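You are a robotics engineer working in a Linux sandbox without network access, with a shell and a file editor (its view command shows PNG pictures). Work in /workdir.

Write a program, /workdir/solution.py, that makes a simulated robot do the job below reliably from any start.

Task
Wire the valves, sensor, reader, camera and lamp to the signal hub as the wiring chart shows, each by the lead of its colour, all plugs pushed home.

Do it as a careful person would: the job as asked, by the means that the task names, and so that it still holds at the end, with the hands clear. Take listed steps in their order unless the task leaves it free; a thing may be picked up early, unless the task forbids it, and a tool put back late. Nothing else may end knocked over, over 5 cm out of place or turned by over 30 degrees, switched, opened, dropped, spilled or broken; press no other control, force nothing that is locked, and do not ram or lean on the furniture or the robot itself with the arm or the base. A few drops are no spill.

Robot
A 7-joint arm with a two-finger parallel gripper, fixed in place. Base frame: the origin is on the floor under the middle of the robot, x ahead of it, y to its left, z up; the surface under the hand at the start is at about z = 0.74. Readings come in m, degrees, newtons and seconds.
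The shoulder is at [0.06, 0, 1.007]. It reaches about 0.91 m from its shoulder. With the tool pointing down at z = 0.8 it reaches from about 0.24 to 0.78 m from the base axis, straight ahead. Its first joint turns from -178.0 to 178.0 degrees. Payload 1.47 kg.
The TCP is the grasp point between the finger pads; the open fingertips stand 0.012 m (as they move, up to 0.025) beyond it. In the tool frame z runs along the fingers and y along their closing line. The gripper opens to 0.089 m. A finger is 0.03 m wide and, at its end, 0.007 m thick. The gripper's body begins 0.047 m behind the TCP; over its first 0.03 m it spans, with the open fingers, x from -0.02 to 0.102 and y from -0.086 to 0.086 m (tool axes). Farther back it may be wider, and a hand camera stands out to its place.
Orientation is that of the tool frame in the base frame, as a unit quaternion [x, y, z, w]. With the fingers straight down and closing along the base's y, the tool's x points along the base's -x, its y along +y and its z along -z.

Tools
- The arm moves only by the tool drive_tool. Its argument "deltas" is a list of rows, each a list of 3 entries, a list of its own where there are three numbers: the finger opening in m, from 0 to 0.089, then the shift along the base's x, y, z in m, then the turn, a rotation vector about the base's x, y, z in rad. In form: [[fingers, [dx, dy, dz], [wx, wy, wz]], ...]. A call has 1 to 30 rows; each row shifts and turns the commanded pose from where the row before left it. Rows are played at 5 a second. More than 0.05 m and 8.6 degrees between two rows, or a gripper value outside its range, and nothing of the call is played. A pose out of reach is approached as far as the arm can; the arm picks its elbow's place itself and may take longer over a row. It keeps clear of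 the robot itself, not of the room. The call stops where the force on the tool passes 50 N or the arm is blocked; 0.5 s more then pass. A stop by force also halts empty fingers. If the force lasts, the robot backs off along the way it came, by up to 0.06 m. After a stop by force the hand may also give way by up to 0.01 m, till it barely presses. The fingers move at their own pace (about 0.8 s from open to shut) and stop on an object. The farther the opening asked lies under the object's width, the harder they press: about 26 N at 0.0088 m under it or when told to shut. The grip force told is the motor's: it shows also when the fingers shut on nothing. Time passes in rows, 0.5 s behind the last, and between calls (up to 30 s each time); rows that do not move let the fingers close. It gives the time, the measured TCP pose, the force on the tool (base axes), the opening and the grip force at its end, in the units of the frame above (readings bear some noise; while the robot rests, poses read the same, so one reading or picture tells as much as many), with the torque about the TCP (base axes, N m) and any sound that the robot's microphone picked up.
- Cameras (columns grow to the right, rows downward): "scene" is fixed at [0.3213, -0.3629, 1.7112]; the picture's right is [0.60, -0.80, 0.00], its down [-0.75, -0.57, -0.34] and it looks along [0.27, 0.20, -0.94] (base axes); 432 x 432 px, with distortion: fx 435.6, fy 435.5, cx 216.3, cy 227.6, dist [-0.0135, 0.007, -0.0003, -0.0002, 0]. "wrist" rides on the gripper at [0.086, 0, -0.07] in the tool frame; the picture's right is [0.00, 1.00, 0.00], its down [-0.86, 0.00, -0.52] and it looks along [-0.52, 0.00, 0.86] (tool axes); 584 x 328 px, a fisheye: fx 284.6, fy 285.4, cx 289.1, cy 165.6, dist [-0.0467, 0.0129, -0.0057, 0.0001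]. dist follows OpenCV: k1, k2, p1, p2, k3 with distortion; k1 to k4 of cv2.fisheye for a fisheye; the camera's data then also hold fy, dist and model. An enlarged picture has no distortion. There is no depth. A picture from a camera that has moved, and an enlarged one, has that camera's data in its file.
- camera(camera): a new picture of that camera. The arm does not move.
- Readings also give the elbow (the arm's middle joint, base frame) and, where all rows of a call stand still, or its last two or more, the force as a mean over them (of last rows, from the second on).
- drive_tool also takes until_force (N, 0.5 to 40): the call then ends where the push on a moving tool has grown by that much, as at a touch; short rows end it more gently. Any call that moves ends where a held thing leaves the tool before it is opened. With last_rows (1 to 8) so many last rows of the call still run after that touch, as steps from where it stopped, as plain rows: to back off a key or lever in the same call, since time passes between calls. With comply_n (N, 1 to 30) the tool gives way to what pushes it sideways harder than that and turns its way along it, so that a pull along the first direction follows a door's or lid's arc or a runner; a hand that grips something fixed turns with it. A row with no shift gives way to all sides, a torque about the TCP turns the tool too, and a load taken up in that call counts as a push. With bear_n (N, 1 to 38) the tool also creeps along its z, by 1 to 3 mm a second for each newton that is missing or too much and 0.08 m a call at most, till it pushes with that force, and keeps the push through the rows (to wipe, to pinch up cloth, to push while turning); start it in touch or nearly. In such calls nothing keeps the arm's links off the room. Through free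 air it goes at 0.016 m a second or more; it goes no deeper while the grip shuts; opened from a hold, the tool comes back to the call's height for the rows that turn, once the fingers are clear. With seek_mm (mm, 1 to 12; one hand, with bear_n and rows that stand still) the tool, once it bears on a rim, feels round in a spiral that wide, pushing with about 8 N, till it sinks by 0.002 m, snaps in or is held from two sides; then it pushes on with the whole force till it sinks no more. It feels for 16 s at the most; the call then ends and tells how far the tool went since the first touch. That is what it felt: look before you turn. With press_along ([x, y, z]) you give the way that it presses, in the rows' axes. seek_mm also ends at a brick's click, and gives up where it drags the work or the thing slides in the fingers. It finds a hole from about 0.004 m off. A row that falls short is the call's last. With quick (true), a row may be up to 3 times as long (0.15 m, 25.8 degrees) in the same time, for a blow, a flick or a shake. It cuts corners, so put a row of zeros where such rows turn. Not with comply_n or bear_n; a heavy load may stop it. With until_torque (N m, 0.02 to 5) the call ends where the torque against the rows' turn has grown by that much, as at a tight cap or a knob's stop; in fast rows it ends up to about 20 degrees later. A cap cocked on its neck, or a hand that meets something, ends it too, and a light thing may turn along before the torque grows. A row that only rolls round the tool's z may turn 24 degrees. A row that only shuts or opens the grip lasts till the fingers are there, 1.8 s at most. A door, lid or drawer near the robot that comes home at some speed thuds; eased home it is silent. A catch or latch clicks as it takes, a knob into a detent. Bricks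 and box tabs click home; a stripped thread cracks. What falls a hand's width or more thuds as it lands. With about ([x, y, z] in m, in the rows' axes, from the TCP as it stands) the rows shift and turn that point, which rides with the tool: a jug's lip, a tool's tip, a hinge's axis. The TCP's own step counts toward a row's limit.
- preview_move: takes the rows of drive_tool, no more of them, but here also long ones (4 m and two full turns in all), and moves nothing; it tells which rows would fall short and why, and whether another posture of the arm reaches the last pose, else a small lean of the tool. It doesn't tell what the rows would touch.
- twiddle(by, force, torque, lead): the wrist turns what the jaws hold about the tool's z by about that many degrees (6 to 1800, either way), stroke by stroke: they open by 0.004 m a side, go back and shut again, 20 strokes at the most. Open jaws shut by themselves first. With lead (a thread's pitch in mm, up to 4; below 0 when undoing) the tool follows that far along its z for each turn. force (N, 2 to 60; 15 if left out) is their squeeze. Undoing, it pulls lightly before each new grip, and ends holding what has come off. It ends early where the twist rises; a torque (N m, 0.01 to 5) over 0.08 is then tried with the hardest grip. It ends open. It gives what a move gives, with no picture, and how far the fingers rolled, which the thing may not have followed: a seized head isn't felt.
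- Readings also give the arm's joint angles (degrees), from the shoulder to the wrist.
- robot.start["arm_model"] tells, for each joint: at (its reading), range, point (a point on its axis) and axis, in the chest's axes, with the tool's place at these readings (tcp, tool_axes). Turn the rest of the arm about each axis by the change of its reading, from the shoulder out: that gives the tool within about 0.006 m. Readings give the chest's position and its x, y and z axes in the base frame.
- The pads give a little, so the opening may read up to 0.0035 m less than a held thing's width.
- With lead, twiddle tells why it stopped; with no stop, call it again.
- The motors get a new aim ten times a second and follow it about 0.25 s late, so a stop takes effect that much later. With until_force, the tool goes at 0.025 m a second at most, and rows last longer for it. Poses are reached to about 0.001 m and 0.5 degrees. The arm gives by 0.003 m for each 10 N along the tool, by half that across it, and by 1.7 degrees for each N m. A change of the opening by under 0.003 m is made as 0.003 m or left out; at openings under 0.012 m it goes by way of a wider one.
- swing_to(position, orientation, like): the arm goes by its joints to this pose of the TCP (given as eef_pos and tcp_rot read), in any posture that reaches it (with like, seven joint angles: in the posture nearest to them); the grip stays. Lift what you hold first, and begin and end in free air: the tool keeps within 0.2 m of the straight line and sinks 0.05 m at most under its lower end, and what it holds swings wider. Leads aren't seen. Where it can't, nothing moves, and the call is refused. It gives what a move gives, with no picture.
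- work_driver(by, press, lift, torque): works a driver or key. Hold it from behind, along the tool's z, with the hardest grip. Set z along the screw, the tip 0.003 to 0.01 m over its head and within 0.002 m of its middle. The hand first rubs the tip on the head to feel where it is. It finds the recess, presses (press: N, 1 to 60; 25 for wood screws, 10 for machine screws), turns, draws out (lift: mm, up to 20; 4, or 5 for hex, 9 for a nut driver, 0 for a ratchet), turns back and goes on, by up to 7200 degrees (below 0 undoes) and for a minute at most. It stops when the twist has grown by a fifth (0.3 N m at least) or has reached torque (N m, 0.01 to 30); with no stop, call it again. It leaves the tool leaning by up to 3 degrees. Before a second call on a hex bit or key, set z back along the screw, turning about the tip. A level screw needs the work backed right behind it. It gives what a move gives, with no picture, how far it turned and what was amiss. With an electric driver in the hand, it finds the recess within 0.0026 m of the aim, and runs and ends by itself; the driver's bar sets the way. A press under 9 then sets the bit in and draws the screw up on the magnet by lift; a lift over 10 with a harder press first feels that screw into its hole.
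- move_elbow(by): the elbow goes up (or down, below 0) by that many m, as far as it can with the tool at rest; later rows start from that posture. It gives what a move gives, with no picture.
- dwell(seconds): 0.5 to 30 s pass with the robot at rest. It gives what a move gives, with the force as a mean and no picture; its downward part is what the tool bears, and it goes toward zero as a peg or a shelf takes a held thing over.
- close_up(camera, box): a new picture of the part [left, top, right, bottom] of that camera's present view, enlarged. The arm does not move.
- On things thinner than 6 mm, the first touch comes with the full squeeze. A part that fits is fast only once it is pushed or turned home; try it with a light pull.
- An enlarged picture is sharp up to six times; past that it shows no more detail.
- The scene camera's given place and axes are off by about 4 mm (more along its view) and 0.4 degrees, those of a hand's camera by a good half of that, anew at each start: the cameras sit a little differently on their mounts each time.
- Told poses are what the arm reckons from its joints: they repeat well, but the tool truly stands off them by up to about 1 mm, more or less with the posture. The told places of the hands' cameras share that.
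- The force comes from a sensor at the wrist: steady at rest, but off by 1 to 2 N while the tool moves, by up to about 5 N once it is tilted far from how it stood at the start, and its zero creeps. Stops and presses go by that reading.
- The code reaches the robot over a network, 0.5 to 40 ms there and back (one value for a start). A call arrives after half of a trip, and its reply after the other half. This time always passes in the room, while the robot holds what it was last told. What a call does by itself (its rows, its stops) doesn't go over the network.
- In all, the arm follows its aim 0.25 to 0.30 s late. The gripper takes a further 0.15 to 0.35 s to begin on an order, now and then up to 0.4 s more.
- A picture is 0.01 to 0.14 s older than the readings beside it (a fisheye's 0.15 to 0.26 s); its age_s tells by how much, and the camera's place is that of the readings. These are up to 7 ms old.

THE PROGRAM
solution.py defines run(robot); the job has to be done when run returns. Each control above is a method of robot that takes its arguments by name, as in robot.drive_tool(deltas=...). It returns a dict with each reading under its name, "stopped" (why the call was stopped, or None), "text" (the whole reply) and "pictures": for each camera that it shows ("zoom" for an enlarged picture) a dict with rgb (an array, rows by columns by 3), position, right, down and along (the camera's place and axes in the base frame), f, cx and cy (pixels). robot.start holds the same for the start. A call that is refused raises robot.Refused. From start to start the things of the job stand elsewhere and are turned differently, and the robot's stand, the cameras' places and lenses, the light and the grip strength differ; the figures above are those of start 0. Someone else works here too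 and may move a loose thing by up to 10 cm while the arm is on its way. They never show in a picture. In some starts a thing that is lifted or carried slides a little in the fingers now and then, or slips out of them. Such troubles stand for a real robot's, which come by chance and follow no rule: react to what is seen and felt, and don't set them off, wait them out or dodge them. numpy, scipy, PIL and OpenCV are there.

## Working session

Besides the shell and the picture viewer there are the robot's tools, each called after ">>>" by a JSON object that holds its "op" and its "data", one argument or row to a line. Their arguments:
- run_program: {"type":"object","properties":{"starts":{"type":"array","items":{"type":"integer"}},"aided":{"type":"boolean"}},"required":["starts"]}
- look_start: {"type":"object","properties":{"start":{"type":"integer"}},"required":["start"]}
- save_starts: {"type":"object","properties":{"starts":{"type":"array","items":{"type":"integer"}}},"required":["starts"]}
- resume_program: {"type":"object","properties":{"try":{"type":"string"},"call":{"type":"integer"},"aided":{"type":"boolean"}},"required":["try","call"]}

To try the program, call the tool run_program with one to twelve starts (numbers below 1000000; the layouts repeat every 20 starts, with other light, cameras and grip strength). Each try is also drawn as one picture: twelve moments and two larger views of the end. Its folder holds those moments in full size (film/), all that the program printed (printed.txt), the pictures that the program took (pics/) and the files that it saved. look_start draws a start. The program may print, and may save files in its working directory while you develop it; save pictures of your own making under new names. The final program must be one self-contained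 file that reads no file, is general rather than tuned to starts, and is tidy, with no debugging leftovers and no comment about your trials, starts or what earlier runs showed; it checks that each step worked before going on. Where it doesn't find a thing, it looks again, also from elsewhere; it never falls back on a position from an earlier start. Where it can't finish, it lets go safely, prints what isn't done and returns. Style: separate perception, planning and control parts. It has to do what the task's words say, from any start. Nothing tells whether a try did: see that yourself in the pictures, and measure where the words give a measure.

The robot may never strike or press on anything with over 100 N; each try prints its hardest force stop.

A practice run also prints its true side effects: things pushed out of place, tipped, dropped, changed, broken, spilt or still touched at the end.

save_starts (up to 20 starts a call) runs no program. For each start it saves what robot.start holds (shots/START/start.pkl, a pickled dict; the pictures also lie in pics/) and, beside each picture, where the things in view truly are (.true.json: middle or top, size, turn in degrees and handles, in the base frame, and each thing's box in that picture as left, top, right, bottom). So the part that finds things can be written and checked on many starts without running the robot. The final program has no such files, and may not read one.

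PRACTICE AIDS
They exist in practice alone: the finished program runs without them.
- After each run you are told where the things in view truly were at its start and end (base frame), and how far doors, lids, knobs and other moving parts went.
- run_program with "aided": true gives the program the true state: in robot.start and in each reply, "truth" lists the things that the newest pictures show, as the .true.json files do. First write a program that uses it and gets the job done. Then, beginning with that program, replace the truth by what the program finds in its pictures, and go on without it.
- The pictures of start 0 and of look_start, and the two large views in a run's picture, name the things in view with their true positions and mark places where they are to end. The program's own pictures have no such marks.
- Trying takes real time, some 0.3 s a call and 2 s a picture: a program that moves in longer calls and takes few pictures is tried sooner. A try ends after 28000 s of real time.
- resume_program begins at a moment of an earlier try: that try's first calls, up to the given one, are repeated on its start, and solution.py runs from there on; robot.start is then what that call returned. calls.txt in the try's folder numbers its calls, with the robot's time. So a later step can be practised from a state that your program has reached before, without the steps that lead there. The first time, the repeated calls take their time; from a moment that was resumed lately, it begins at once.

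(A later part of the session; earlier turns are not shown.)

```bash
cd /workdir && cat src/30_chart.py src/40_plugs.py
```

```text
# ======================================================================================
# Perception: the chart
# ======================================================================================

CHART_STEP = 0.0006
CHART_LEAN = 20.0
LABEL_STEP = 0.0004


def read_chart(view, rail):
    """The chart's rows as (colour, pictures of the words on the left, picture of the number on the right)."""
    plane = rail.pose @ shift(0.09, 0.0, 0.04) @ turn("y", CHART_LEAN)
    rgb, seen = view.resample(plane, np.arange(0.23, -0.23, -CHART_STEP), np.arange(0.28, -0.04, -CHART_STEP))
    paper = cv2.morphologyEx(blur(rgb.mean(-1), 1.0), cv2.MORPH_CLOSE, np.ones((41, 41), np.uint8))
    ink = np.clip(1 - rgb.min(-1) / (paper + 1), 0, 1) * seen
    labels, _ = ndimage.label(ink > 0.42)
    marks = [(columns.start, columns.stop, rows.start, rows.stop) for rows, columns in ndimage.find_objects(labels)]
    solid = cv2.morphologyEx(np.uint8(labels > 0), cv2.MORPH_OPEN, disc(0.008 / CHART_STEP))
    hues = hue_likeness(rgb)
    rows = []
    for left, right, top, bottom in sorted(marks, key=lambda mark: mark[2]):
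        blocks, count = ndimage.label(solid[top:bottom, left:right])
        if count != 2 or not 0.08 < (right - left) * CHART_STEP < 0.22 or (bottom - top) * CHART_STEP > 0.035:
            continue
        shares = {name: hues[name][top:bottom, left:right][blocks > 0].mean() for name in HUES}
        colour = max(shares, key=shares.get) if max(shares.values()) > 0.4 else "black"
        middle = top + np.nonzero(blocks)[0].mean()
        letters = [mark for mark in marks
                   if mark[2] < middle < mark[3] and 0.007 < (mark[3] - mark[2]) * CHART_STEP < 0.028]
        device = words_beside(letters, left, -1)
        hub = words_beside(letters, right, 1)
        if device and len(hub) == 2:
            rows.append((colour, [cut_out(ink, word) for word in device], cut_out(ink, hub[-1])))
    return rows


def words_beside(letters, edge, direction):
    """The boxes of the words that run on from a column, to the left (-1) or to the right (1)."""
    near, far = (0, 1) if direction > 0 else (1, 0)
    words = []
    for letter in sorted(letters, key=lambda mark: direction * mark[near]):
        gap, height = direction * (letter[near] - edge), letter[3] - letter[2]
        if direction * (letter[far] - edge) <= 0:
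            continue
        if words and gap > 1.2 * height:
            break
        if not words or gap > 0.36 * height:
            words.append([])
        words[-1].append(letter)
        edge = letter[far]
    return [(min(m[0] for m in word), max(m[1] for m in word), min(m[2] for m in word), max(m[3] for m in word))
            for word in words]


def cut_out(ink, box, margin=2):
    return ink[max(box[2] - margin, 0):box[3] + margin, max(box[0] - margin, 0):box[1] + margin]


def label_above(views, socket):
    """The lettering above a socket, from the view that shows it best."""
    view = max(views, key=lambda view: view.detail(socket.pose @ shift(z=0.024), 0.045, 0.017))
    rgb, _ = view.resample(socket.pose, np.arange(0.056, -0.056, -LABEL_STEP), np.arange(0.041, 0.007, -LABEL_STEP))
    return rgb.mean(-1)


def word_match(word, label, reach):
    """How well a word of the chart shows in a label, at most reach from its middle, light or dark."""
    best = 0.0
    for height, squeeze in itertools.product(np.arange(0.008, 0.0145, 0.0008), np.arange(0.76, 1.3, 0.04)):
        rows = round(height / LABEL_STEP)
        columns = round(rows * squeeze * word.shape[1] / word.shape[0])
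        if columns < label.shape[1]:
            pattern = cv2.resize(word, (columns, rows), interpolation=cv2.INTER_AREA)
            match = np.abs(cv2.matchTemplate(label, pattern, cv2.TM_CCOEFF_NORMED))
            offsets = np.abs(np.arange(match.shape[1]) - (match.shape[1] - 1) / 2) * LABEL_STEP
            best = max(best, match[:, offsets <= reach].max())
    return best


def match_chart(rows, rail, views):
    """The leads: each row's words and number are looked up in the lettering above the sockets."""
    labels = {socket: label_above(views, socket) for socket in rail.sockets}
    names = np.array([[np.mean([word_match(word, labels[socket], 0.026) for word in words])
                       for socket in rail.devices] for _, words, _ in rows])
    numbers = np.array([[word_match(number, labels[socket], 0.005) for socket in rail.hub] for _, _, number in rows])
    (_, devices), (_, ports) = (linear_sum_assignment(match, maximize=True) for match in (names, numbers))
    leads = []
    for i, (colour, _, _) in enumerate(rows):
        device, port = rail.devices[devices[i]], rail.hub[ports[i]]
        if min(names[i, devices[i]], numbers[i, ports[i]]) < 0.45 or device.kind != port.kind:
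            raise Trouble(f"the chart's {colour} row matches no pair of sockets")
        device.name = f"the {colour} lead's device"
        leads.append(Lead(colour, sorted([device, port], key=lambda socket: -rail.along(socket.pose))))
    return leads


# ======================================================================================
# Perception: the plugs
# ======================================================================================

MAP_STEP = 0.001
CLEAR_PLUG = 0.72
FINGERS_RISE = 0.11
SHADED_RIM = 0.0001
RISES = (0.005, 0.010, 0.016, 0.024, 0.032, 0.040)


def freedom(shifts, turns):
    """How far a plug may be from a guess, along and about its own axes, as the columns of a matrix."""
    return np.diag([*shifts, *np.radians(turns)])


ON_TABLE = freedom((0.004, 0.004, 0.0), (0.0, 0.0, 10.0))
ON_CORDS = freedom((0.004, 0.004, 0.004), (4.0, 6.0, 10.0))
IN_SOCKET = freedom((0.004, 0.001, 0.0005), (1.0, 3.0, 3.0))


@functools.cache
def plug_parts(width):
    """A plug's body, boot and first bit of cord, each as points whose convex hull it is."""
    a, b = grid(*[np.linspace(0, np.pi / 2, 6)] * 2).T
    corner = BODY_ROUNDING * np.stack([np.cos(a) * np.cos(b), np.cos(a) * np.sin(b), np.sin(a)], -1)
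    core = np.array([BODY_LENGTH, width, BODY_HEIGHT]) / 2 - BODY_ROUNDING - SHADED_RIM
    body = (grid(*[(-1, 1)] * 3)[:, None] * (core + corner)).reshape(-1, 3) - [BODY_LENGTH / 2, 0, 0]
    angles = np.linspace(0, 2 * np.pi, 24, endpoint=False)

    def ring(back, radius):
        return np.stack([np.full_like(angles, -back), radius * np.cos(angles), radius * np.sin(angles)], -1)

    boot = np.vstack([ring(BODY_LENGTH, BOOT_RADII[0]), ring(PLUG_LENGTH, BOOT_RADII[1])])
    return body, boot, np.vstack([ring(PLUG_LENGTH, CORD_RADIUS), ring(PLUG_LENGTH + 0.008, CORD_RADIUS)])


def distinct(sightings):
    """The clearest of each heap of sightings, which are (score, pose); the clearest of all comes first."""
    kept = []
    for score, pose in sorted(sightings, key=lambda sighting: -sighting[0]):
        if all(apart(pose, other) > SAME_PLUG for _, other in kept):
            kept.append((score, pose))
    return kept


class TableMap:
    """A view laid flat on the table, at the height of a lying plug's axis, and the colours in it."""

    def __init__(self, view, rail):
        self.view, self.rail = view, rail
        self.sighted = {}
        self.plane = rail.pose @ shift(z=BODY_HEIGHT / 2 - SOCKET_HEIGHT)
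        self.camera = (invert(self.plane) @ view.pose)[:3, 3]
        self.corner = np.array([self.camera[1] + 0.35, 0.08])
        across, ahead = (self.corner[i] - np.arange(0, size, MAP_STEP) for i, size in enumerate((0.7, 0.52)))
        y, x = np.meshgrid(across, ahead)
        pixels = view.project(apply(self.plane, np.stack([x, y, np.zeros_like(x)], -1)))
        low, high = rail.ends
        housings = (x > -0.007) & (y > low - 0.03) & (y < high + 0.03)
        rise = (pixels[..., 1] - view.centre[1]) / view.focal[1]
        self.seen = np.float32(view.shows(pixels) & ~housings & (rise < FINGERS_RISE))
        rgb = sample(view.rgb, pixels)
        table = np.median(rgb[self.seen > 0], axis=0) + 1
        self.rgb = rgb * (table.mean() / table)
        self.likeness = {name: like * self.seen for name, like in colour_likeness(self.rgb, 0.06 / MAP_STEP).items()}

    def cords(self):
        """The likenesses, but with black only in thin lines, which shadows do not make."""
        grey = self.rgb.mean(-1)
        thin = ramp(grey / (cv2.morphologyEx(grey, cv2.MORPH_CLOSE, disc(9)) + 1), 0.72, 0.55)
        return {**self.likeness, "black": cv2.morphologyEx(thin * self.likeness["black"], cv2.MORPH_OPEN, disc(3))}

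    def cells(self, points):
        """Where in the map points show, as (column, row)."""
        local = apply(invert(self.plane), points)
        flat = self.camera + (local - self.camera) * self.camera[2] / (self.camera[2] - local[..., 2:])
        return (self.corner - flat[..., [1, 0]]) / MAP_STEP

    def pose_at(self, cell, yaw):
        y, x = self.corner - np.asarray(cell) * MAP_STEP
        return self.plane @ level((x, y, 0.0), yaw)

    def pattern(self, cell, yaw, width, radius=42):
        """Weights for a plug with its body's middle at a cell: positive on it, negative around it."""
        pose = self.pose_at(cell, yaw) @ shift(BODY_LENGTH / 2)
        body, boot, cord = masks = np.zeros((3, 2 * radius + 1, 2 * radius + 1), np.uint8)
        for mask, part in zip(masks, plug_parts(width)):
            corners = np.int32(16 * (self.cells(apply(pose, part)) - cell + radius))
            cv2.fillConvexPoly(mask, cv2.convexHull(corners), 1, shift=4)
        whole = body | boot | cord
        inside = cv2.erode(whole, disc(3)) * (1.0 + 2.0 * (1 - body))
        around = cv2.dilate(body | boot, disc(11)) & ~cv2.dilate(whole, disc(3))
        return np.float32(inside / inside.sum() - around / around.sum())

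    def find_plugs(self, colour, width):
        """The plugs of a colour as (score, pose), the clearest first. Other cords may lie over them."""
        crossing = cv2.dilate(np.max([self.cords[other] for other in COLOURS if other != colour], axis=0), disc(3))
        like = self.likeness[colour]
        like = np.maximum(like, crossing * cv2.morphologyEx(like, cv2.MORPH_CLOSE, disc(9)))
        labels, _ = ndimage.label(cv2.morphologyEx(np.uint8(like > 0.4), cv2.MORPH_OPEN, disc(9)))
        padded = np.pad(like, 60)
        found = []
        for rows, columns in ndimage.find_objects(labels):
            if max(rows.stop - rows.start, columns.stop - columns.start) > 110:
                continue
            middle = np.array([columns.start + columns.stop, rows.start + rows.stop]) // 2
            patch = padded[rows.start + 8:rows.stop + 112, columns.start + 8:columns.stop + 112]
            yaws = np.arange(-180, 180, 6)
            patterns = (self.pattern(middle, yaw, width) for yaw in yaws)
            scores = np.array([cv2.matchTemplate(patch, pattern, cv2.TM_CCORR) for pattern in patterns])
            best = scores.max(0)
            for row, column in np.argwhere((best == cv2.dilate(best, disc(11))) & (best > 0.45)):
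                cell = (columns.start - 10 + column, rows.start - 10 + row)
                pose = self.pose_at(cell, yaws[scores[:, row, column].argmax()])
                found.append((best[row, column], pose @ shift(BODY_LENGTH / 2)))
        return distinct(found)

    def confirmed(self, lead, score, pose):
        """A sighting; a faint one counts as clear if a plug's outline fits it."""
        if score < CLEAR_PLUG:
            fitted, share = fit_plug([self.view], pose, lead, ON_TABLE)
            if share > 0.45:
                return CLEAR_PLUG, fitted
        return score, pose

    def sightings(self, lead):
        """What looks like a lead's plugs, as (score, pose), but for those that are in a socket."""
        if lead not in self.sighted:
            middles = [apply(socket.pose, (-BODY_LENGTH / 2, 0.0, 0.0)) for socket in lead.sockets if socket.filled]
            seated = [self.pose_at(self.cells(middle), 0.0) @ shift(BODY_LENGTH / 2) for middle in middles]
            found = self.find_plugs(lead.colour, lead.kind.width) if lead.open_sockets else []
            self.sighted[lead] = distinct([self.confirmed(lead, score, pose) for score, pose in found
                                           if all(apart(pose, other) > 0.018 for other in seated)])
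        return self.sighted[lead]

    def loose_plugs(self, lead):
        return [pose for score, pose in self.sightings(lead) if score >= CLEAR_PLUG]


def outline(view, pose, width):
    """Points of the plug, in its own frame, that lie on its outline in a view, and the normals there."""
    parts = plug_parts(width)
    flats = [np.float32(view.project(apply(pose, part))) for part in parts]
    hulls = [cv2.convexHull(flat, returnPoints=False)[:, 0] for flat in flats]
    spacing = 0.0007 * view.scale(pose)
    points, normals = [], []
    for i in (0, 1):
        ring = np.append(hulls[i], hulls[i][0])
        lengths = np.append(0, np.cumsum(np.linalg.norm(np.diff(flats[i][ring], axis=0), axis=1)))
        marks = np.arange(0, lengths[-1], spacing)
        spots, pixels = (np.stack([np.interp(marks, lengths, axis) for axis in data[ring].T], -1)
                         for data in (parts[i], flats[i]))
        tangents = np.roll(pixels, -1, 0) - np.roll(pixels, 1, 0)
        clear = [all(cv2.pointPolygonTest(flats[j][hulls[j]], tuple(pixel), True) < -spacing
                     for j in range(3) if j != i) for pixel in pixels]
        points.append(spots[clear])
        normals.append((tangents[:, ::-1] * [1, -1] / np.linalg.norm(tangents, axis=1)[:, None])[clear])
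    return np.vstack(points), np.vstack(normals)


def find_edges(view, colour, pixels, normals, reach):
    """Along each normal, the strongest edge within reach pixels at which the colour ends, and its strength."""
    steps = np.arange(-np.ceil(reach) - 3, np.ceil(reach) + 3.1, 0.5)
    profiles = sample(view.smooth, pixels[:, None] + normals[:, None] * steps[:, None])
    slope = np.gradient(np.sqrt(profiles), axis=1)[:, 6:-6]
    size = np.linalg.norm(slope, axis=2)
    brighter = slope.sum(2) > 0
    hues = hue_likeness(profiles)
    like = hues[colour] if colour in hues else 1 - np.max(list(hues.values()), axis=0)
    inside, outside = like[:, :-12], like[:, 12:]
    if colour in hues:
        strength = size * np.maximum(inside - outside, np.where(brighter, 0.05, 0.6 * inside))
    else:
        strength = size * inside * (np.where(brighter, 1.0, 0.5) + 2 * (1 - outside))
    best = np.clip(strength.argmax(1), 1, size.shape[1] - 2)
    before, peak, after = (size[np.arange(len(best)), best + i] for i in (-1, 0, 1))
    between = np.clip((after - before) / np.maximum(4 * peak - 2 * (before + after), 1e-6), -1, 1)
    offsets = steps[6:-6][best] + 0.5 * between
    return pixels + normals * offsets[:, None], strength.max(1) * view.shows(pixels)


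def fit_plug(views, guess, lead, leeway, start=np.zeros(6)):
    """The plug's pose that fits its outline in the views, and the share of the outline that is borne out.
    leeway is a freedom; start is where in it the search begins."""
    change = np.array(start, float)
    for reach in (0.003, 0.002, 0.0012, 0.0008, 0.0005, 0.0005):
        pose = guess @ nudge(leeway @ change)
        slopes, misses, trust = [], [], []
        for view in views:
            points, normals = outline(view, pose, lead.kind.width)
            scale = view.scale(pose)
            pixels = view.project(apply(pose, points))
            edges, strength = find_edges(view, lead.colour, pixels, normals, max(reach * scale, 1.5))
            moved = [view.project(apply(guess @ nudge(leeway @ (change + 0.01 * axis)), points)) for axis in np.eye(6)]
            slopes.append((((moved - pixels) * normals).sum(-1) / (0.01 * scale)).T)
            misses.append(((edges - pixels) * normals).sum(-1) / scale)
            trust.append(ramp(strength, 0.03, 0.2))
        slopes, misses, trust = map(np.concatenate, (slopes, misses, trust))
        step = np.zeros(6)
        for _ in range(6):
            tolerance = 0.3 * reach
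            weights = trust / (1 + ((misses - slopes @ step) / tolerance) ** 2) / (3 * tolerance) ** 2
            normal = slopes.T @ (slopes * weights[:, None]) + np.eye(6)
            step = np.linalg.solve(normal, slopes.T @ (weights * misses) - change)
        change += step
    return guess @ nudge(leeway @ change), float(np.mean(trust * (np.abs(misses - slopes @ step) < 0.0003)))


def best_fit(fits):
    """The fit that is borne out best; the first is the likeliest, and is given up only for a clearly better one."""
    best = max(fits, key=lambda fit: fit[1])
    return best if best[1] > 1.15 * fits[0][1] else fits[0]


def lies_on_side(plug):
    return abs(plug[2, 2]) < 0.5


def fit_lying_plug(views, guess, lead, rail):
    """fit_plug for a loose plug: flat on the table, unless the views agree that it lies on something or
    on its side. The guess is flat and comes from the first view."""
    fits = [fit_plug(views, guess, lead, ON_CORDS)]
    ray = views[0].pose[:3, 3] - guess[:3, 3]
    others = [frame(ray * rise / ray[2]) @ guess for rise in RISES] if fits[0][1] < 0.5 else []
    if lead.kind.keyed:
        others += [pose @ turn("x", 90) for pose in (flattened(fits[0][0]), *others[:2])]
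    plug, share = best_fit(fits + [fit_plug(views, pose, lead, ON_CORDS) for pose in others])
    ends = apply(plug, [(0.0, 0.0, 0.0), (-BODY_LENGTH, 0.0, 0.0)])[:, 2] - BODY_HEIGHT / 2 - rail.table
    if ends.max() > 0.0032 or lies_on_side(plug):
        return plug, share
    return fit_plug(views[-1:], rail.lying(plug), lead, ON_TABLE)


def fit_held_plug(view, guess, lead, touched):
    """fit_plug for a plug that may have slid or tipped between the fingers. One picture hardly tells how far
    away it is, so that stays as guessed; after its tip has touched a housing, its place lengthwise stays instead."""
    sight = invert(guess)[:3] @ view.pose[:, 3] + [BODY_LENGTH / 2, 0.0, 0.0]
    slant = 0.0 if touched else np.degrees(np.arctan2(sight[2], -sight[0]))
    leeway = freedom((0.0006, 0.001, 0.003), (0.3, 4.0, 0.3))
    leeway[:3] = turn("y", slant)[:3, :3] @ leeway[:3]
    leeway[2, 4] = -0.02 * leeway[4, 4]
    starts = [(0, 0, slip, 0, tip, 0) for slip, tip in itertools.product((0, -1, 1, -2, 2), (0, -3, 3))]
    return best_fit([fit_plug([view], guess, lead, leeway, start) for start in starts])


def fit_seated_plug(view, mouth, lead):
    """fit_plug for a plug in a socket, which may stand out of it."""
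    fits = [fit_plug([view], mouth, lead, IN_SOCKET, (-out, 0, 0, 0, 0, 0)) for out in (0.0, 0.75, 1.5, 2.25)]
    return max(fits, key=lambda fit: fit[1])


def clutter_at(maps, points, colours, unseen=0.0):
    """How surely something lies or hangs at each point: all maps that show it must show the same colour."""
    readings = []
    for table_map in maps:
        cells = table_map.cells(points)[None]
        likeness = np.array([sample(table_map.cords[colour], cells)[0] for colour in colours])
        readings.append(np.where(sample(table_map.seen, cells)[0] > 0.99, likeness, np.nan))
    return np.nan_to_num(np.fmin.reduce(readings), nan=unseen).max(0)
```

```bash
cd /workdir && cat src/50_plan.py src/55_order.py
```

```text
# ======================================================================================
# Planning: postures and grips
# ======================================================================================

ELBOW_RIGHT = (-85, 65, 85, 120, -80, 55, -130)
ELBOW_LEFT = (85, 65, -85, 120, 80, 55, 130)
TWIST_LIMIT = 27.0
OVER_TABLE = 0.0018
OVER_CORDS = 0.0048
HALF_WAY_UP = 0.009
HANGING = 0.011
BEST_LEAN = 17.0
BODY_GRIPS = (0.0195, 0.025, 0.030, 0.035)
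TOW_GRIPS = (0.004, 0.012, 0.020, 0.028, 0.037, 0.049, 0.055)
GAPS = (0.006, 0.0035, 0.0018)
RELEASE_GAP = 0.008
SEARCHED_SPACE = ((-0.085, 0.025, 0.002), (-0.032, 0.0321, 0.001), (0.002, 0.045, 0.002))


@dataclass
class Grip:
    """The tool's pose around a plug, the opening to come down with, the thickness that the fingers
    should shut on, and how bad the choice is."""
    tool: np.ndarray
    opening: float
    thickness: float
    cost: float

    @property
    def on_boot(self):
        return self.thickness < BODY_HEIGHT


def block(low, high, step):
    return grid(*[np.linspace(a, b, int(np.ceil((b - a) / step)) + 1) for a, b in zip(low, high)])


@functools.cache
def gripper_points(opening):
    """Points that fill the gripper, in the tool's frame."""
    inner = opening / 2
    half = np.vstack([
        block((-FINGER_HALF_WIDTH, inner, 0.016), (FINGER_HALF_WIDTH, inner + 0.007, FINGER_REACH), 0.005),
        block((-FINGER_HALF_WIDTH, inner, -0.015), (FINGER_HALF_WIDTH, inner + 0.012, 0.016), 0.007),
        block((-0.012, inner, -0.030), (0.012, inner + 0.026, -0.015), 0.013),
        block((-0.020, 0.0, -0.047), (0.020, 0.065, -0.030), 0.02),
        block((-0.028, 0.0, -0.120), (0.028, 0.050, -0.047), 0.028),
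        block((-0.058, 0.0, -0.120), (-0.030, 0.018, -0.080), 0.02),
        block((0.070, 0.0, -0.100), (0.107, 0.045, -0.067), 0.04)])
    return np.vstack([half, half * [1, -1, 1]])


def plug_boxes(pose, width):
    """A plug as obstacles, each a frame with a low and a high corner."""
    half, boot = BODY_HEIGHT / 2, BOOT_RADII[0] - 0.001
    return [(pose, (-BODY_LENGTH, -width / 2, -half), (0.0, width / 2, half)),
            (pose, (-PLUG_LENGTH, -boot, -boot), (-BODY_LENGTH, boot, boot))]


def rail_boxes(rail, but=None):
    """The housings, what may stand on the devices, the chart behind them and the plugs that are in."""
    floor = rail.pose @ shift(z=-SOCKET_HEIGHT)
    low, high = rail.ends
    boxes = [(floor, (0.0, low - 0.02, 0.0), (0.2, high + 0.02, HOUSING_HEIGHT)),
             (floor, (0.065, low, 0.0), (0.3, high, 0.2))]
    boxes += [(socket.pose, (0.008, -0.035, 0.0), (0.1, 0.035, 0.125)) for socket in rail.devices]
    for socket in rail.sockets:
        if socket.filled and socket is not but:
            boxes += plug_boxes(socket.pose, socket.kind.width)
    return boxes


def least_distance(points, boxes):
    """How near points come to the obstacles, below zero where they are inside one."""
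    least, middle = np.inf, frame(points.mean(0))
    for pose, low, high in boxes:
        if distance(pose, middle) < 0.15 + np.linalg.norm(np.subtract(high, low)):
            local = apply(invert(pose), points)
            least = min(least, np.maximum(low - local, local - high).max(1).min())
    return least


def clearance(tool, opening, boxes):
    return least_distance(apply(tool, gripper_points(round(opening, 4))), boxes)


def least_lean(point):
    """The lean that the arm needs to get the tool out to a place."""
    return float(np.interp(np.hypot(point[0], point[1]), (0.75, 0.84), (0.0, 20.0)))


def in_reach(tool):
    outward = np.degrees(np.arcsin(tool[:2, 2] @ tool[:2, 3] / np.linalg.norm(tool[:2, 3])))
    return np.linalg.norm(tool[:2, 3]) < 0.755 + 0.0045 * outward


def room_to_turn(posture, tools):
    """How many degrees the last joint has to spare at the worst of these poses."""
    twists = [wrapped(bearing(tool[:3, 3]) - yaw_of(tool @ turn("z", 90)) + 90) for tool in tools]
    return TWIST_LIMIT + (min(twists) if posture is ELBOW_RIGHT else -max(twists))


def choose_posture(tools, present):
    """The side for the elbow that leaves the last joint room for all these poses."""
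    if present is not None and room_to_turn(present, tools) > 5:
        return present
    return max((ELBOW_RIGHT, ELBOW_LEFT), key=lambda posture: room_to_turn(posture, tools))


def tool_around(plug, floor, back, lean, side=0.0):
    """The tool with its fingertips on both sides of a plug, their middle this far back from its front,
    their lowest corner no lower than floor."""
    underside = apply(plug, [-min(back, BODY_LENGTH), 0, 0])[2] - BODY_HEIGHT / 2
    height = max(floor, underside + 0.0005) + FINGER_HALF_WIDTH * np.sin(np.radians(lean)) - plug[2, 3]
    return flattened(plug) @ shift(-back, side, height) @ leaning(lean) @ shift(z=-FINGER_REACH)


def contact_share(tool, plug):
    """How much of the flat of the plug's side the pads cover."""
    flat = BODY_HEIGHT / 2 - BODY_ROUNDING
    side = block((BODY_ROUNDING - BODY_LENGTH, 0, -flat), (-BODY_ROUNDING, 0, flat), 0.001)
    local = apply(invert(tool) @ plug, side)
    return float(np.mean((np.abs(local[:, 0]) < FINGER_HALF_WIDTH) & (local[:, 2] < FINGER_REACH - 0.001)))


def thickness_at(back, width):
    """What the fingers shut on when their middle is this far back from a plug's front."""
    on_boot = back - FINGER_HALF_WIDTH - BODY_LENGTH
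    return width if on_boot < 0 else 2 * float(np.interp(on_boot, (0, BOOT_LENGTH), BOOT_RADII))


def seated_grip(plug, lead):
    """The grip on a plug that is in a socket."""
    tool = tool_around(plug, plug[2, 3] - BODY_HEIGHT / 2 + OVER_TABLE, 0.021, BEST_LEAN)
    return Grip(tool, lead.kind.width + RELEASE_GAP, lead.kind.width, 0.0)


class Surroundings:
    """A step's plug and what is around it: solid things as boxes, cords as clutter in the maps."""

    def __init__(self, step, rail, boxes, maps):
        self.step, self.plug, self.lead, self.rail, self.boxes = step, step.plug, step.lead, rail, boxes
        ground = level((*self.plug[:2, 3], rail.table), yaw_of(self.plug))
        points = grid(*(np.arange(*span) for span in SEARCHED_SPACE))
        x, y, z = points.T
        parts = np.array_split(apply(ground, points), 4)
        clutter = {colour: np.concatenate([clutter_at(maps, part, [colour]) for part in parts]) for colour in COLOURS}
        own_half_width = np.where(x > -BODY_LENGTH - 0.004, self.lead.kind.width / 2, 0.005)
        clutter[self.lead.colour] *= np.abs(y) > own_half_width + 0.003
        above = (x > -0.055) & (x < 0.0) & (np.abs(y) < self.lead.kind.width / 2 + 0.013) & (z > HANGING)
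        self.hanging = {colour: min(amount[above].sum() / 40, 1.0) for colour, amount in clutter.items()}
        clutter = np.max(list(clutter.values()), axis=0)
        self.points, self.clutter = points[clutter > 0.1], clutter[clutter > 0.1]

    def cords(self, back, lean, right, left):
        """How much cord lies on the table, and how much hangs above it, where the fingers come down
        between right and left of the plug's axis; each from 0 to 1."""
        x, y, z = self.points.T
        off_middle = np.abs(x + back + z * np.tan(np.radians(lean)))
        swept = (off_middle < FINGER_HALF_WIDTH + 0.002) & (y > -right) & (y < left)
        return (min(self.clutter[swept & (z < 0.003)].sum() / 12, 1.0),
                min(self.clutter[swept & (z > HANGING)].sum() / 40, 1.0))

    def roofed(self, grip):
        """Whether something hangs over the plug ahead of the fingers, so that it cannot be lifted where it lies."""
        x, y, z = self.points.T
        ahead = apply(invert(flattened(self.plug)) @ grip.tool, (-FINGER_HALF_WIDTH, 0.0, FINGER_REACH))[0]
        roof = (x > ahead) & (x < self.lead.kind.tip) & (np.abs(y) < self.step.width / 2) & (z > BODY_HEIGHT + 0.004)
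        return self.clutter[roof].sum() > 30

    def grips(self, back, lean):
        """The ways to come down around the plug at one place and lean. What was tried before costs more."""
        thickness = thickness_at(back, self.step.width)
        heights = (HALF_WAY_UP,) if self.step.on_side and thickness == BODY_HEIGHT else (OVER_TABLE, OVER_CORDS)
        for left, right, height in itertools.product(GAPS, GAPS, heights):
            tool = tool_around(self.plug, self.rail.table + height, back, lean, (left - right) / 2)
            opening = thickness + left + right
            room = clearance(tool, opening, self.boxes)
            if room > 0.0 and in_reach(tool):
                lying, hanging = self.cords(back, lean, *(thickness / 2 + gap + 0.007 for gap in (right, left)))
                tried = sum(np.exp(-distance(tool, grip.tool) / 0.01) for grip in self.step.socket.grips)
                cost = (0.0005 / min(left, right, room + 0.0005) + 0.0001 / max(left, right) + 1.5 * hanging
                        + (0.8 if height == OVER_TABLE else 0.1) * lying + 0.5 * tried)
                yield Grip(tool, opening, thickness, cost)


def plan_grip(around):
    """The best grip by which a plug can be taken and pushed into its socket, or None."""
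    plug, socket, grips = around.plug, around.step.socket, []
    fixed = rail_boxes(around.rail, but=socket)
    for back, lean in itertools.product(BODY_GRIPS, (5, 10, 15, 20, 25)):
        tool = tool_around(plug, around.rail.table + OVER_TABLE, back, lean)
        seated = socket.pose @ invert(plug) @ tool
        if (not in_reach(seated) or room_to_turn(choose_posture([tool, seated], None), [tool, seated]) < 0
                or clearance(seated, around.lead.kind.width + RELEASE_GAP, fixed) < 0.002):
            continue
        for grip in around.grips(back, lean):
            share = contact_share(grip.tool, plug)
            grip.cost += 1.2 * max(0.5 - share, 0.0) + 0.015 * abs(lean - BEST_LEAN)
            if share > 0.15:
                grips.append(grip)
    return min(grips, key=lambda grip: grip.cost, default=None)


def plan_tow(around):
    """The best grip for dragging a plug out into the open, by its body or its boot, or None."""
    grips = []
    for back, lean in itertools.product(TOW_GRIPS, (0, 7, 14)):
        for grip in around.grips(back, lean):
            corner = apply(grip.tool, (-FINGER_HALF_WIDTH, 0.0, FINGER_REACH))[2] - around.plug[2, 3]
            grip.cost += 0.15 + 60 * max(corner + 0.002, 0.0) if grip.on_boot else 0.0
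            if grip.on_boot or contact_share(grip.tool, around.plug) > 0.12:
                grips.append(grip)
    return min(grips, key=lambda grip: grip.cost, default=None)


# ======================================================================================
# Planning: the hanging cords
# ======================================================================================

def bend_between(seated, other):
    """Where the middle of a cord lies, seen from above, when its plugs have two poses: it makes a V."""
    first, second = (apply(pose, (-PLUG_LENGTH, 0.0, 0.0))[:2] for pose in (seated, other))
    span = np.linalg.norm(second - first) + 1e-6
    away = (second - first)[::-1] * [-1, 1] / span
    away *= -np.sign(away @ seated[:2, 0])
    return (first + second) / 2 + away * np.sqrt(max(CORD_LEG ** 2 - span ** 2 / 4, 0.0))


def hanging_cord(seated, drift):
    """Points along a plug in a socket and its cord, which drifts aside at an angle, and how unsure each is."""
    t = np.linspace(0, 1, 30)[:, None]
    cord = 2 * t * (1 - t) * [-0.05, 0.0, 0.0] + t ** 2 * apply(turn("z", drift), (-CORD_LEG, 0.0, 0.0))
    points = np.vstack([np.outer(np.linspace(0, -PLUG_LENGTH, 8), [1, 0, 0]), cord - [PLUG_LENGTH, 0, 0]])
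    return apply(seated, points), 0.002 + 0.08 * np.append(np.zeros(8), np.linalg.norm(cord, axis=1))


def cord_from(socket, lead, loose=None):
    """The cord that hangs from a socket while the lead's other plug lies loose at a pose, or else is in too."""
    other = next(end.pose for end in lead.sockets if end is not socket) if loose is None else loose
    bend = apply(invert(socket.pose @ shift(-PLUG_LENGTH)), (*bend_between(socket.pose, other), 0.0))
    limit = 90 if loose is None else 18
    return hanging_cord(socket.pose, np.clip(bearing(-bend), -limit, limit))


def present_cords(leads):
    """The cord that hangs from each filled socket, by lead and socket."""
    return {(lead, socket): cord_from(socket, lead, next(iter(lead.last_seen), None))
            for lead in leads for socket in lead.sockets if socket.filled}


def cover(cords, plug, width):
    """How likely cords are to be in the way of the fingers at a plug, or to be lifted with it."""
    chances = [0.0]
    for points, spread in cords:
        x, y, _ = apply(invert(flattened(plug)), points).T
        beside = ndtr(-np.maximum(np.abs(x + 0.025) - 0.021, np.abs(y) - width / 2 - 0.012) / spread)
        behind = ndtr((0.008 - np.abs(y)) / spread) * ramp(x, -0.12, -0.06) * (x < 0)
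        chances.append(np.max(beside + 0.25 * behind))
    return float(max(chances))


def worst_cover(leads, step, hanging):
    """The lead and the filled socket whose cord most likely hangs over a step's plug, or None.
    hanging tells how much of each colour was seen there."""
    chances = {(lead, socket): cover([cord], step.plug, step.lead.kind.width) + 0.5 * hanging.get(lead.colour, 0.0)
               - distance(socket.pose, step.plug) for (lead, socket), cord in present_cords(leads).items()}
    worst = max(chances, key=chances.get, default=None)
    return worst if worst and chances[worst] > 0.15 else None


def crosses(cords, start, end):
    """Whether the straight way of a plug between two poses meets any of the cords."""
    way = [frame(share * (end[:3, 3] - start[:3, 3])) @ start for share in np.linspace(0.3, 1.0, 6)]
    return any(cover(cords, plug, 0.0) > 0.4 for plug in way)


# ======================================================================================
# Planning: the order of the plugs, and where they wait
# ======================================================================================

SOCKET_MARGIN = 0.027
PLUG_SPACING = 0.044
LANE_SLACK = 0.010
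BEYOND_RAIL = 0.06
BEST_SPAN = 0.09
MOST_TOWS = 3
TIPPING = 45.0


def steps_of(leads, rail):
    """What is left to do. A lead's left plug belongs to its left socket."""
    return [Step(lead, plug, socket) for lead in leads for plug, socket in
            zip(sorted(lead.last_seen, key=lambda plug: -rail.along(plug)), lead.open_sockets)]


def place_of(plug, rail):
    return rail.along(plug @ shift(-BODY_LENGTH / 2))


def off_lane(place, lane):
    """How far to the left a plug has to go to be in a lane."""
    return np.clip(place, *lane) - place


class Plan:
    """The leads are wired in layers: each whole lead in turn, over the cords of those before it. Until then its
    plugs wait in lanes outside the stretch that those cords hang across. The order is the one with the fewest
    plugs to move into their lanes. row lists the steps from right to left."""

    def __init__(self, steps, rail, hand_pose):
        self.rail, self.hand_place = rail, rail.along(hand_pose)
        self.middles = {step.lead: np.mean([place_of(other.plug, rail) for other in steps if other.lead is step.lead])
                        for step in steps}
        self.spans = {lead: [rail.along(socket.pose) for socket in lead.sockets] for lead in self.middles}
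        self.row = sorted(steps, key=lambda step: (self.middles[step.lead], place_of(step.plug, rail)))
        self.places = np.array([place_of(step.plug, rail) for step in self.row])
        self.movable = np.array([step.socket.tows + step.socket.setbacks < MOST_TOWS for step in self.row])
        self.room = np.add(rail.ends, (-BEYOND_RAIL, BEYOND_RAIL))
        self.order = min(itertools.permutations(self.middles), key=self.cost)
        for step, *lane in zip(self.row, *self.lanes(self.order)):
            step.lane = lane

    def lanes(self, order):
        """The right and the left ends of the row's lanes when the leads are wired in an order."""
        right, left = np.repeat(self.room[:, None], len(self.row), 1)
        for i, step in enumerate(self.row):
            margin = SOCKET_MARGIN + step.lead.kind.width / 2
            for earlier in order[:order.index(step.lead)]:
                if self.middles[earlier] < self.middles[step.lead]:
                    right[i] = max(right[i], max(self.spans[earlier]) + margin)
                else:
                    left[i] = min(left[i], min(self.spans[earlier]) - margin)
        stagger = PLUG_SPACING * np.arange(len(self.row))
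        return (np.maximum.accumulate(right - stagger) + stagger,
                np.minimum.accumulate((left - stagger)[::-1])[::-1] + stagger)

    def cost(self, order):
        """About how many tows an order takes. A lead that is begun comes first, unless it was unplugged again."""
        right, left = self.lanes(order)
        moves = np.abs(off_lane(self.places, (right, left)))
        tows = np.where(self.movable, 1.0, 3.0) @ (moves > LANE_SLACK) + 5 * moves.sum()
        way = np.abs(np.diff([self.hand_place, *map(self.middles.get, order)])).sum()
        waiting = order[0].open_sockets
        urge = 0.5 * (len(waiting) == 1) - 1.5 * sum(socket.unplugs for socket in waiting)
        return tows + 50 * np.maximum(right - left, 0.0).sum() + 0.2 * way - urge

    def next_tow(self):
        """The nearest step whose plug has to move to its lane and has no other to wait for, or None."""
        moves = off_lane(self.places, self.lanes(self.order))
        ways = np.append(np.sign(moves) * (np.abs(moves) > LANE_SLACK) * self.movable, 0).astype(int)
        ready = [step for i, step in enumerate(self.row) if ways[i] and ways[i + ways[i]] != ways[i]]
        return min(ready, key=lambda step: abs(self.middles[step.lead] - self.hand_place), default=None)

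    def next_plug(self):
        """The step of the first lead that leaves its other plug best. A narrow V of cord shoves that plug
        against the rail, a wide one swings it round."""
        steps = [step for step in self.row if step.lead is self.order[0]]

        def cost(end):
            span = (self.rail.along(steps[end].socket.pose) - place_of(steps[end - 1].plug, self.rail)) * (2 * end - 1)
            return max(20 * (BEST_SPAN - span), 2 * (span - BEST_SPAN)) + 0.15 * steps[end].socket.setbacks

        return steps[min(range(len(steps)), key=cost)]


def awkwardness(plug, socket):
    """How near the last joint comes to its stop on the way from a plug to a socket: 0 with room to spare."""
    tools = [flattened(plug) @ leaning(BEST_LEAN), socket.pose @ leaning(BEST_LEAN)]
    return max(12.0 - room_to_turn(choose_posture(tools, None), tools), 0.0) / 20


def towed(plug, place):
    """How a plug lies when it is moved to a place: it points away from its cord's middle, which follows half way."""
    bend = apply(plug, (-PLUG_LENGTH - CORD_LEG, 0.0, 0.0)) + (place - plug[:3, 3]) / 2
    return level(place, bearing(place - bend))


def posture_for_tow(step, grip, rail, present):
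    """The posture that suits a grip and the turn of its plug on the way to its lane."""
    aside = rail.pose[:3, 1] * off_lane(place_of(step.plug, rail), step.lane)
    spot = towed(step.plug, step.plug[:3, 3] + aside)
    return choose_posture([grip.tool, spot @ invert(flattened(step.plug)) @ grip.tool], present)


def roll_for(step, grip, posture):
    """The roll with which a plug is laid down: one that lay on its side is tipped towards the elbow, to fall flat."""
    return turn("x", TIPPING * (step.on_side and not grip.on_boot) * (1 if posture is ELBOW_RIGHT else -1))


def plan_spot(step, others, grip, cords, boxes, table_map, posture):
    """Where to lay a step's plug down: near by and in its lane, with room for the fingers on both sides, out of
    the way of hanging cords, and with its own cord off the other steps."""
    lead, rail = step.lead, table_map.rail
    hold = roll_for(step, grip, posture) @ invert(flattened(step.plug)) @ grip.tool
    foreign = [colour for colour in COLOURS if colour != lead.colour]
    under = block((-0.045, -0.011, 0.0), (0.012, 0.011, 0.0), 0.003)
    beside = block((-0.040, -0.024, 0.0), (0.0, 0.024, 0.0), 0.003)
    seated = [socket for socket in lead.sockets if socket.filled and socket is not step.socket]
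    mate = next((other.plug for other in others if other.lead is lead),
                next(socket.pose for socket in lead.sockets if socket is not step.socket))
    side = 1 if step.socket is lead.sockets[0] else -1

    def cost_of(spot):
        clutter = sum(clutter_at([table_map], apply(spot, zone), foreign, 0.3).mean() for zone in (under, beside))
        own = [hanging_cord(spot, 0.0)] + [cord_from(socket, lead, spot) for socket in seated]
        covering = sum(cover(own, other.plug, other.lead.kind.width) for other in others)
        crossed = side * (rail.along(spot) - rail.along(mate)) < 0
        move, bend = distance(spot, rail.lying(step.plug)), spot @ shift(-PLUG_LENGTH - CORD_LEG)
        strain = abs(distance(bend, spot) - distance(bend, mate))
        cramped = (invert(rail.pose) @ spot)[0, 3] + 0.06
        return (4 * clutter + 2 * cover(cords, spot, lead.kind.width + 0.008) + 0.5 * covering + crossed
                + 60 * abs(off_lane(place_of(spot, rail), step.lane)) + 0.5 * awkwardness(spot, step.socket)
                + 3 * move + (move < LANE_SLACK) + 6 * strain + 9 * max(cramped, 0.0))

    def feasible(spot):
        tool = spot @ hold
        return (distance(spot, mate) < 0.3 and in_reach(tool) and room_to_turn(posture, [tool]) > 0
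                and clearance(tool, grip.opening, boxes) > 0.001
                and least_distance(apply(spot, np.vstack([under, beside])), boxes) > 0.005)

    across = np.clip(rail.along(step.plug), *step.lane) + np.arange(-0.12, 0.121, 0.005)
    places = apply(rail.pose, grid(np.arange(-0.045, -0.17, -0.015), across, [BODY_HEIGHT / 2 - SOCKET_HEIGHT]))
    spot = next(filter(feasible, sorted((towed(step.plug, place) for place in places), key=cost_of)), None)
    if spot is None:
        raise Trouble(f"there is no free place for the {lead.colour} plug")
    return spot
```

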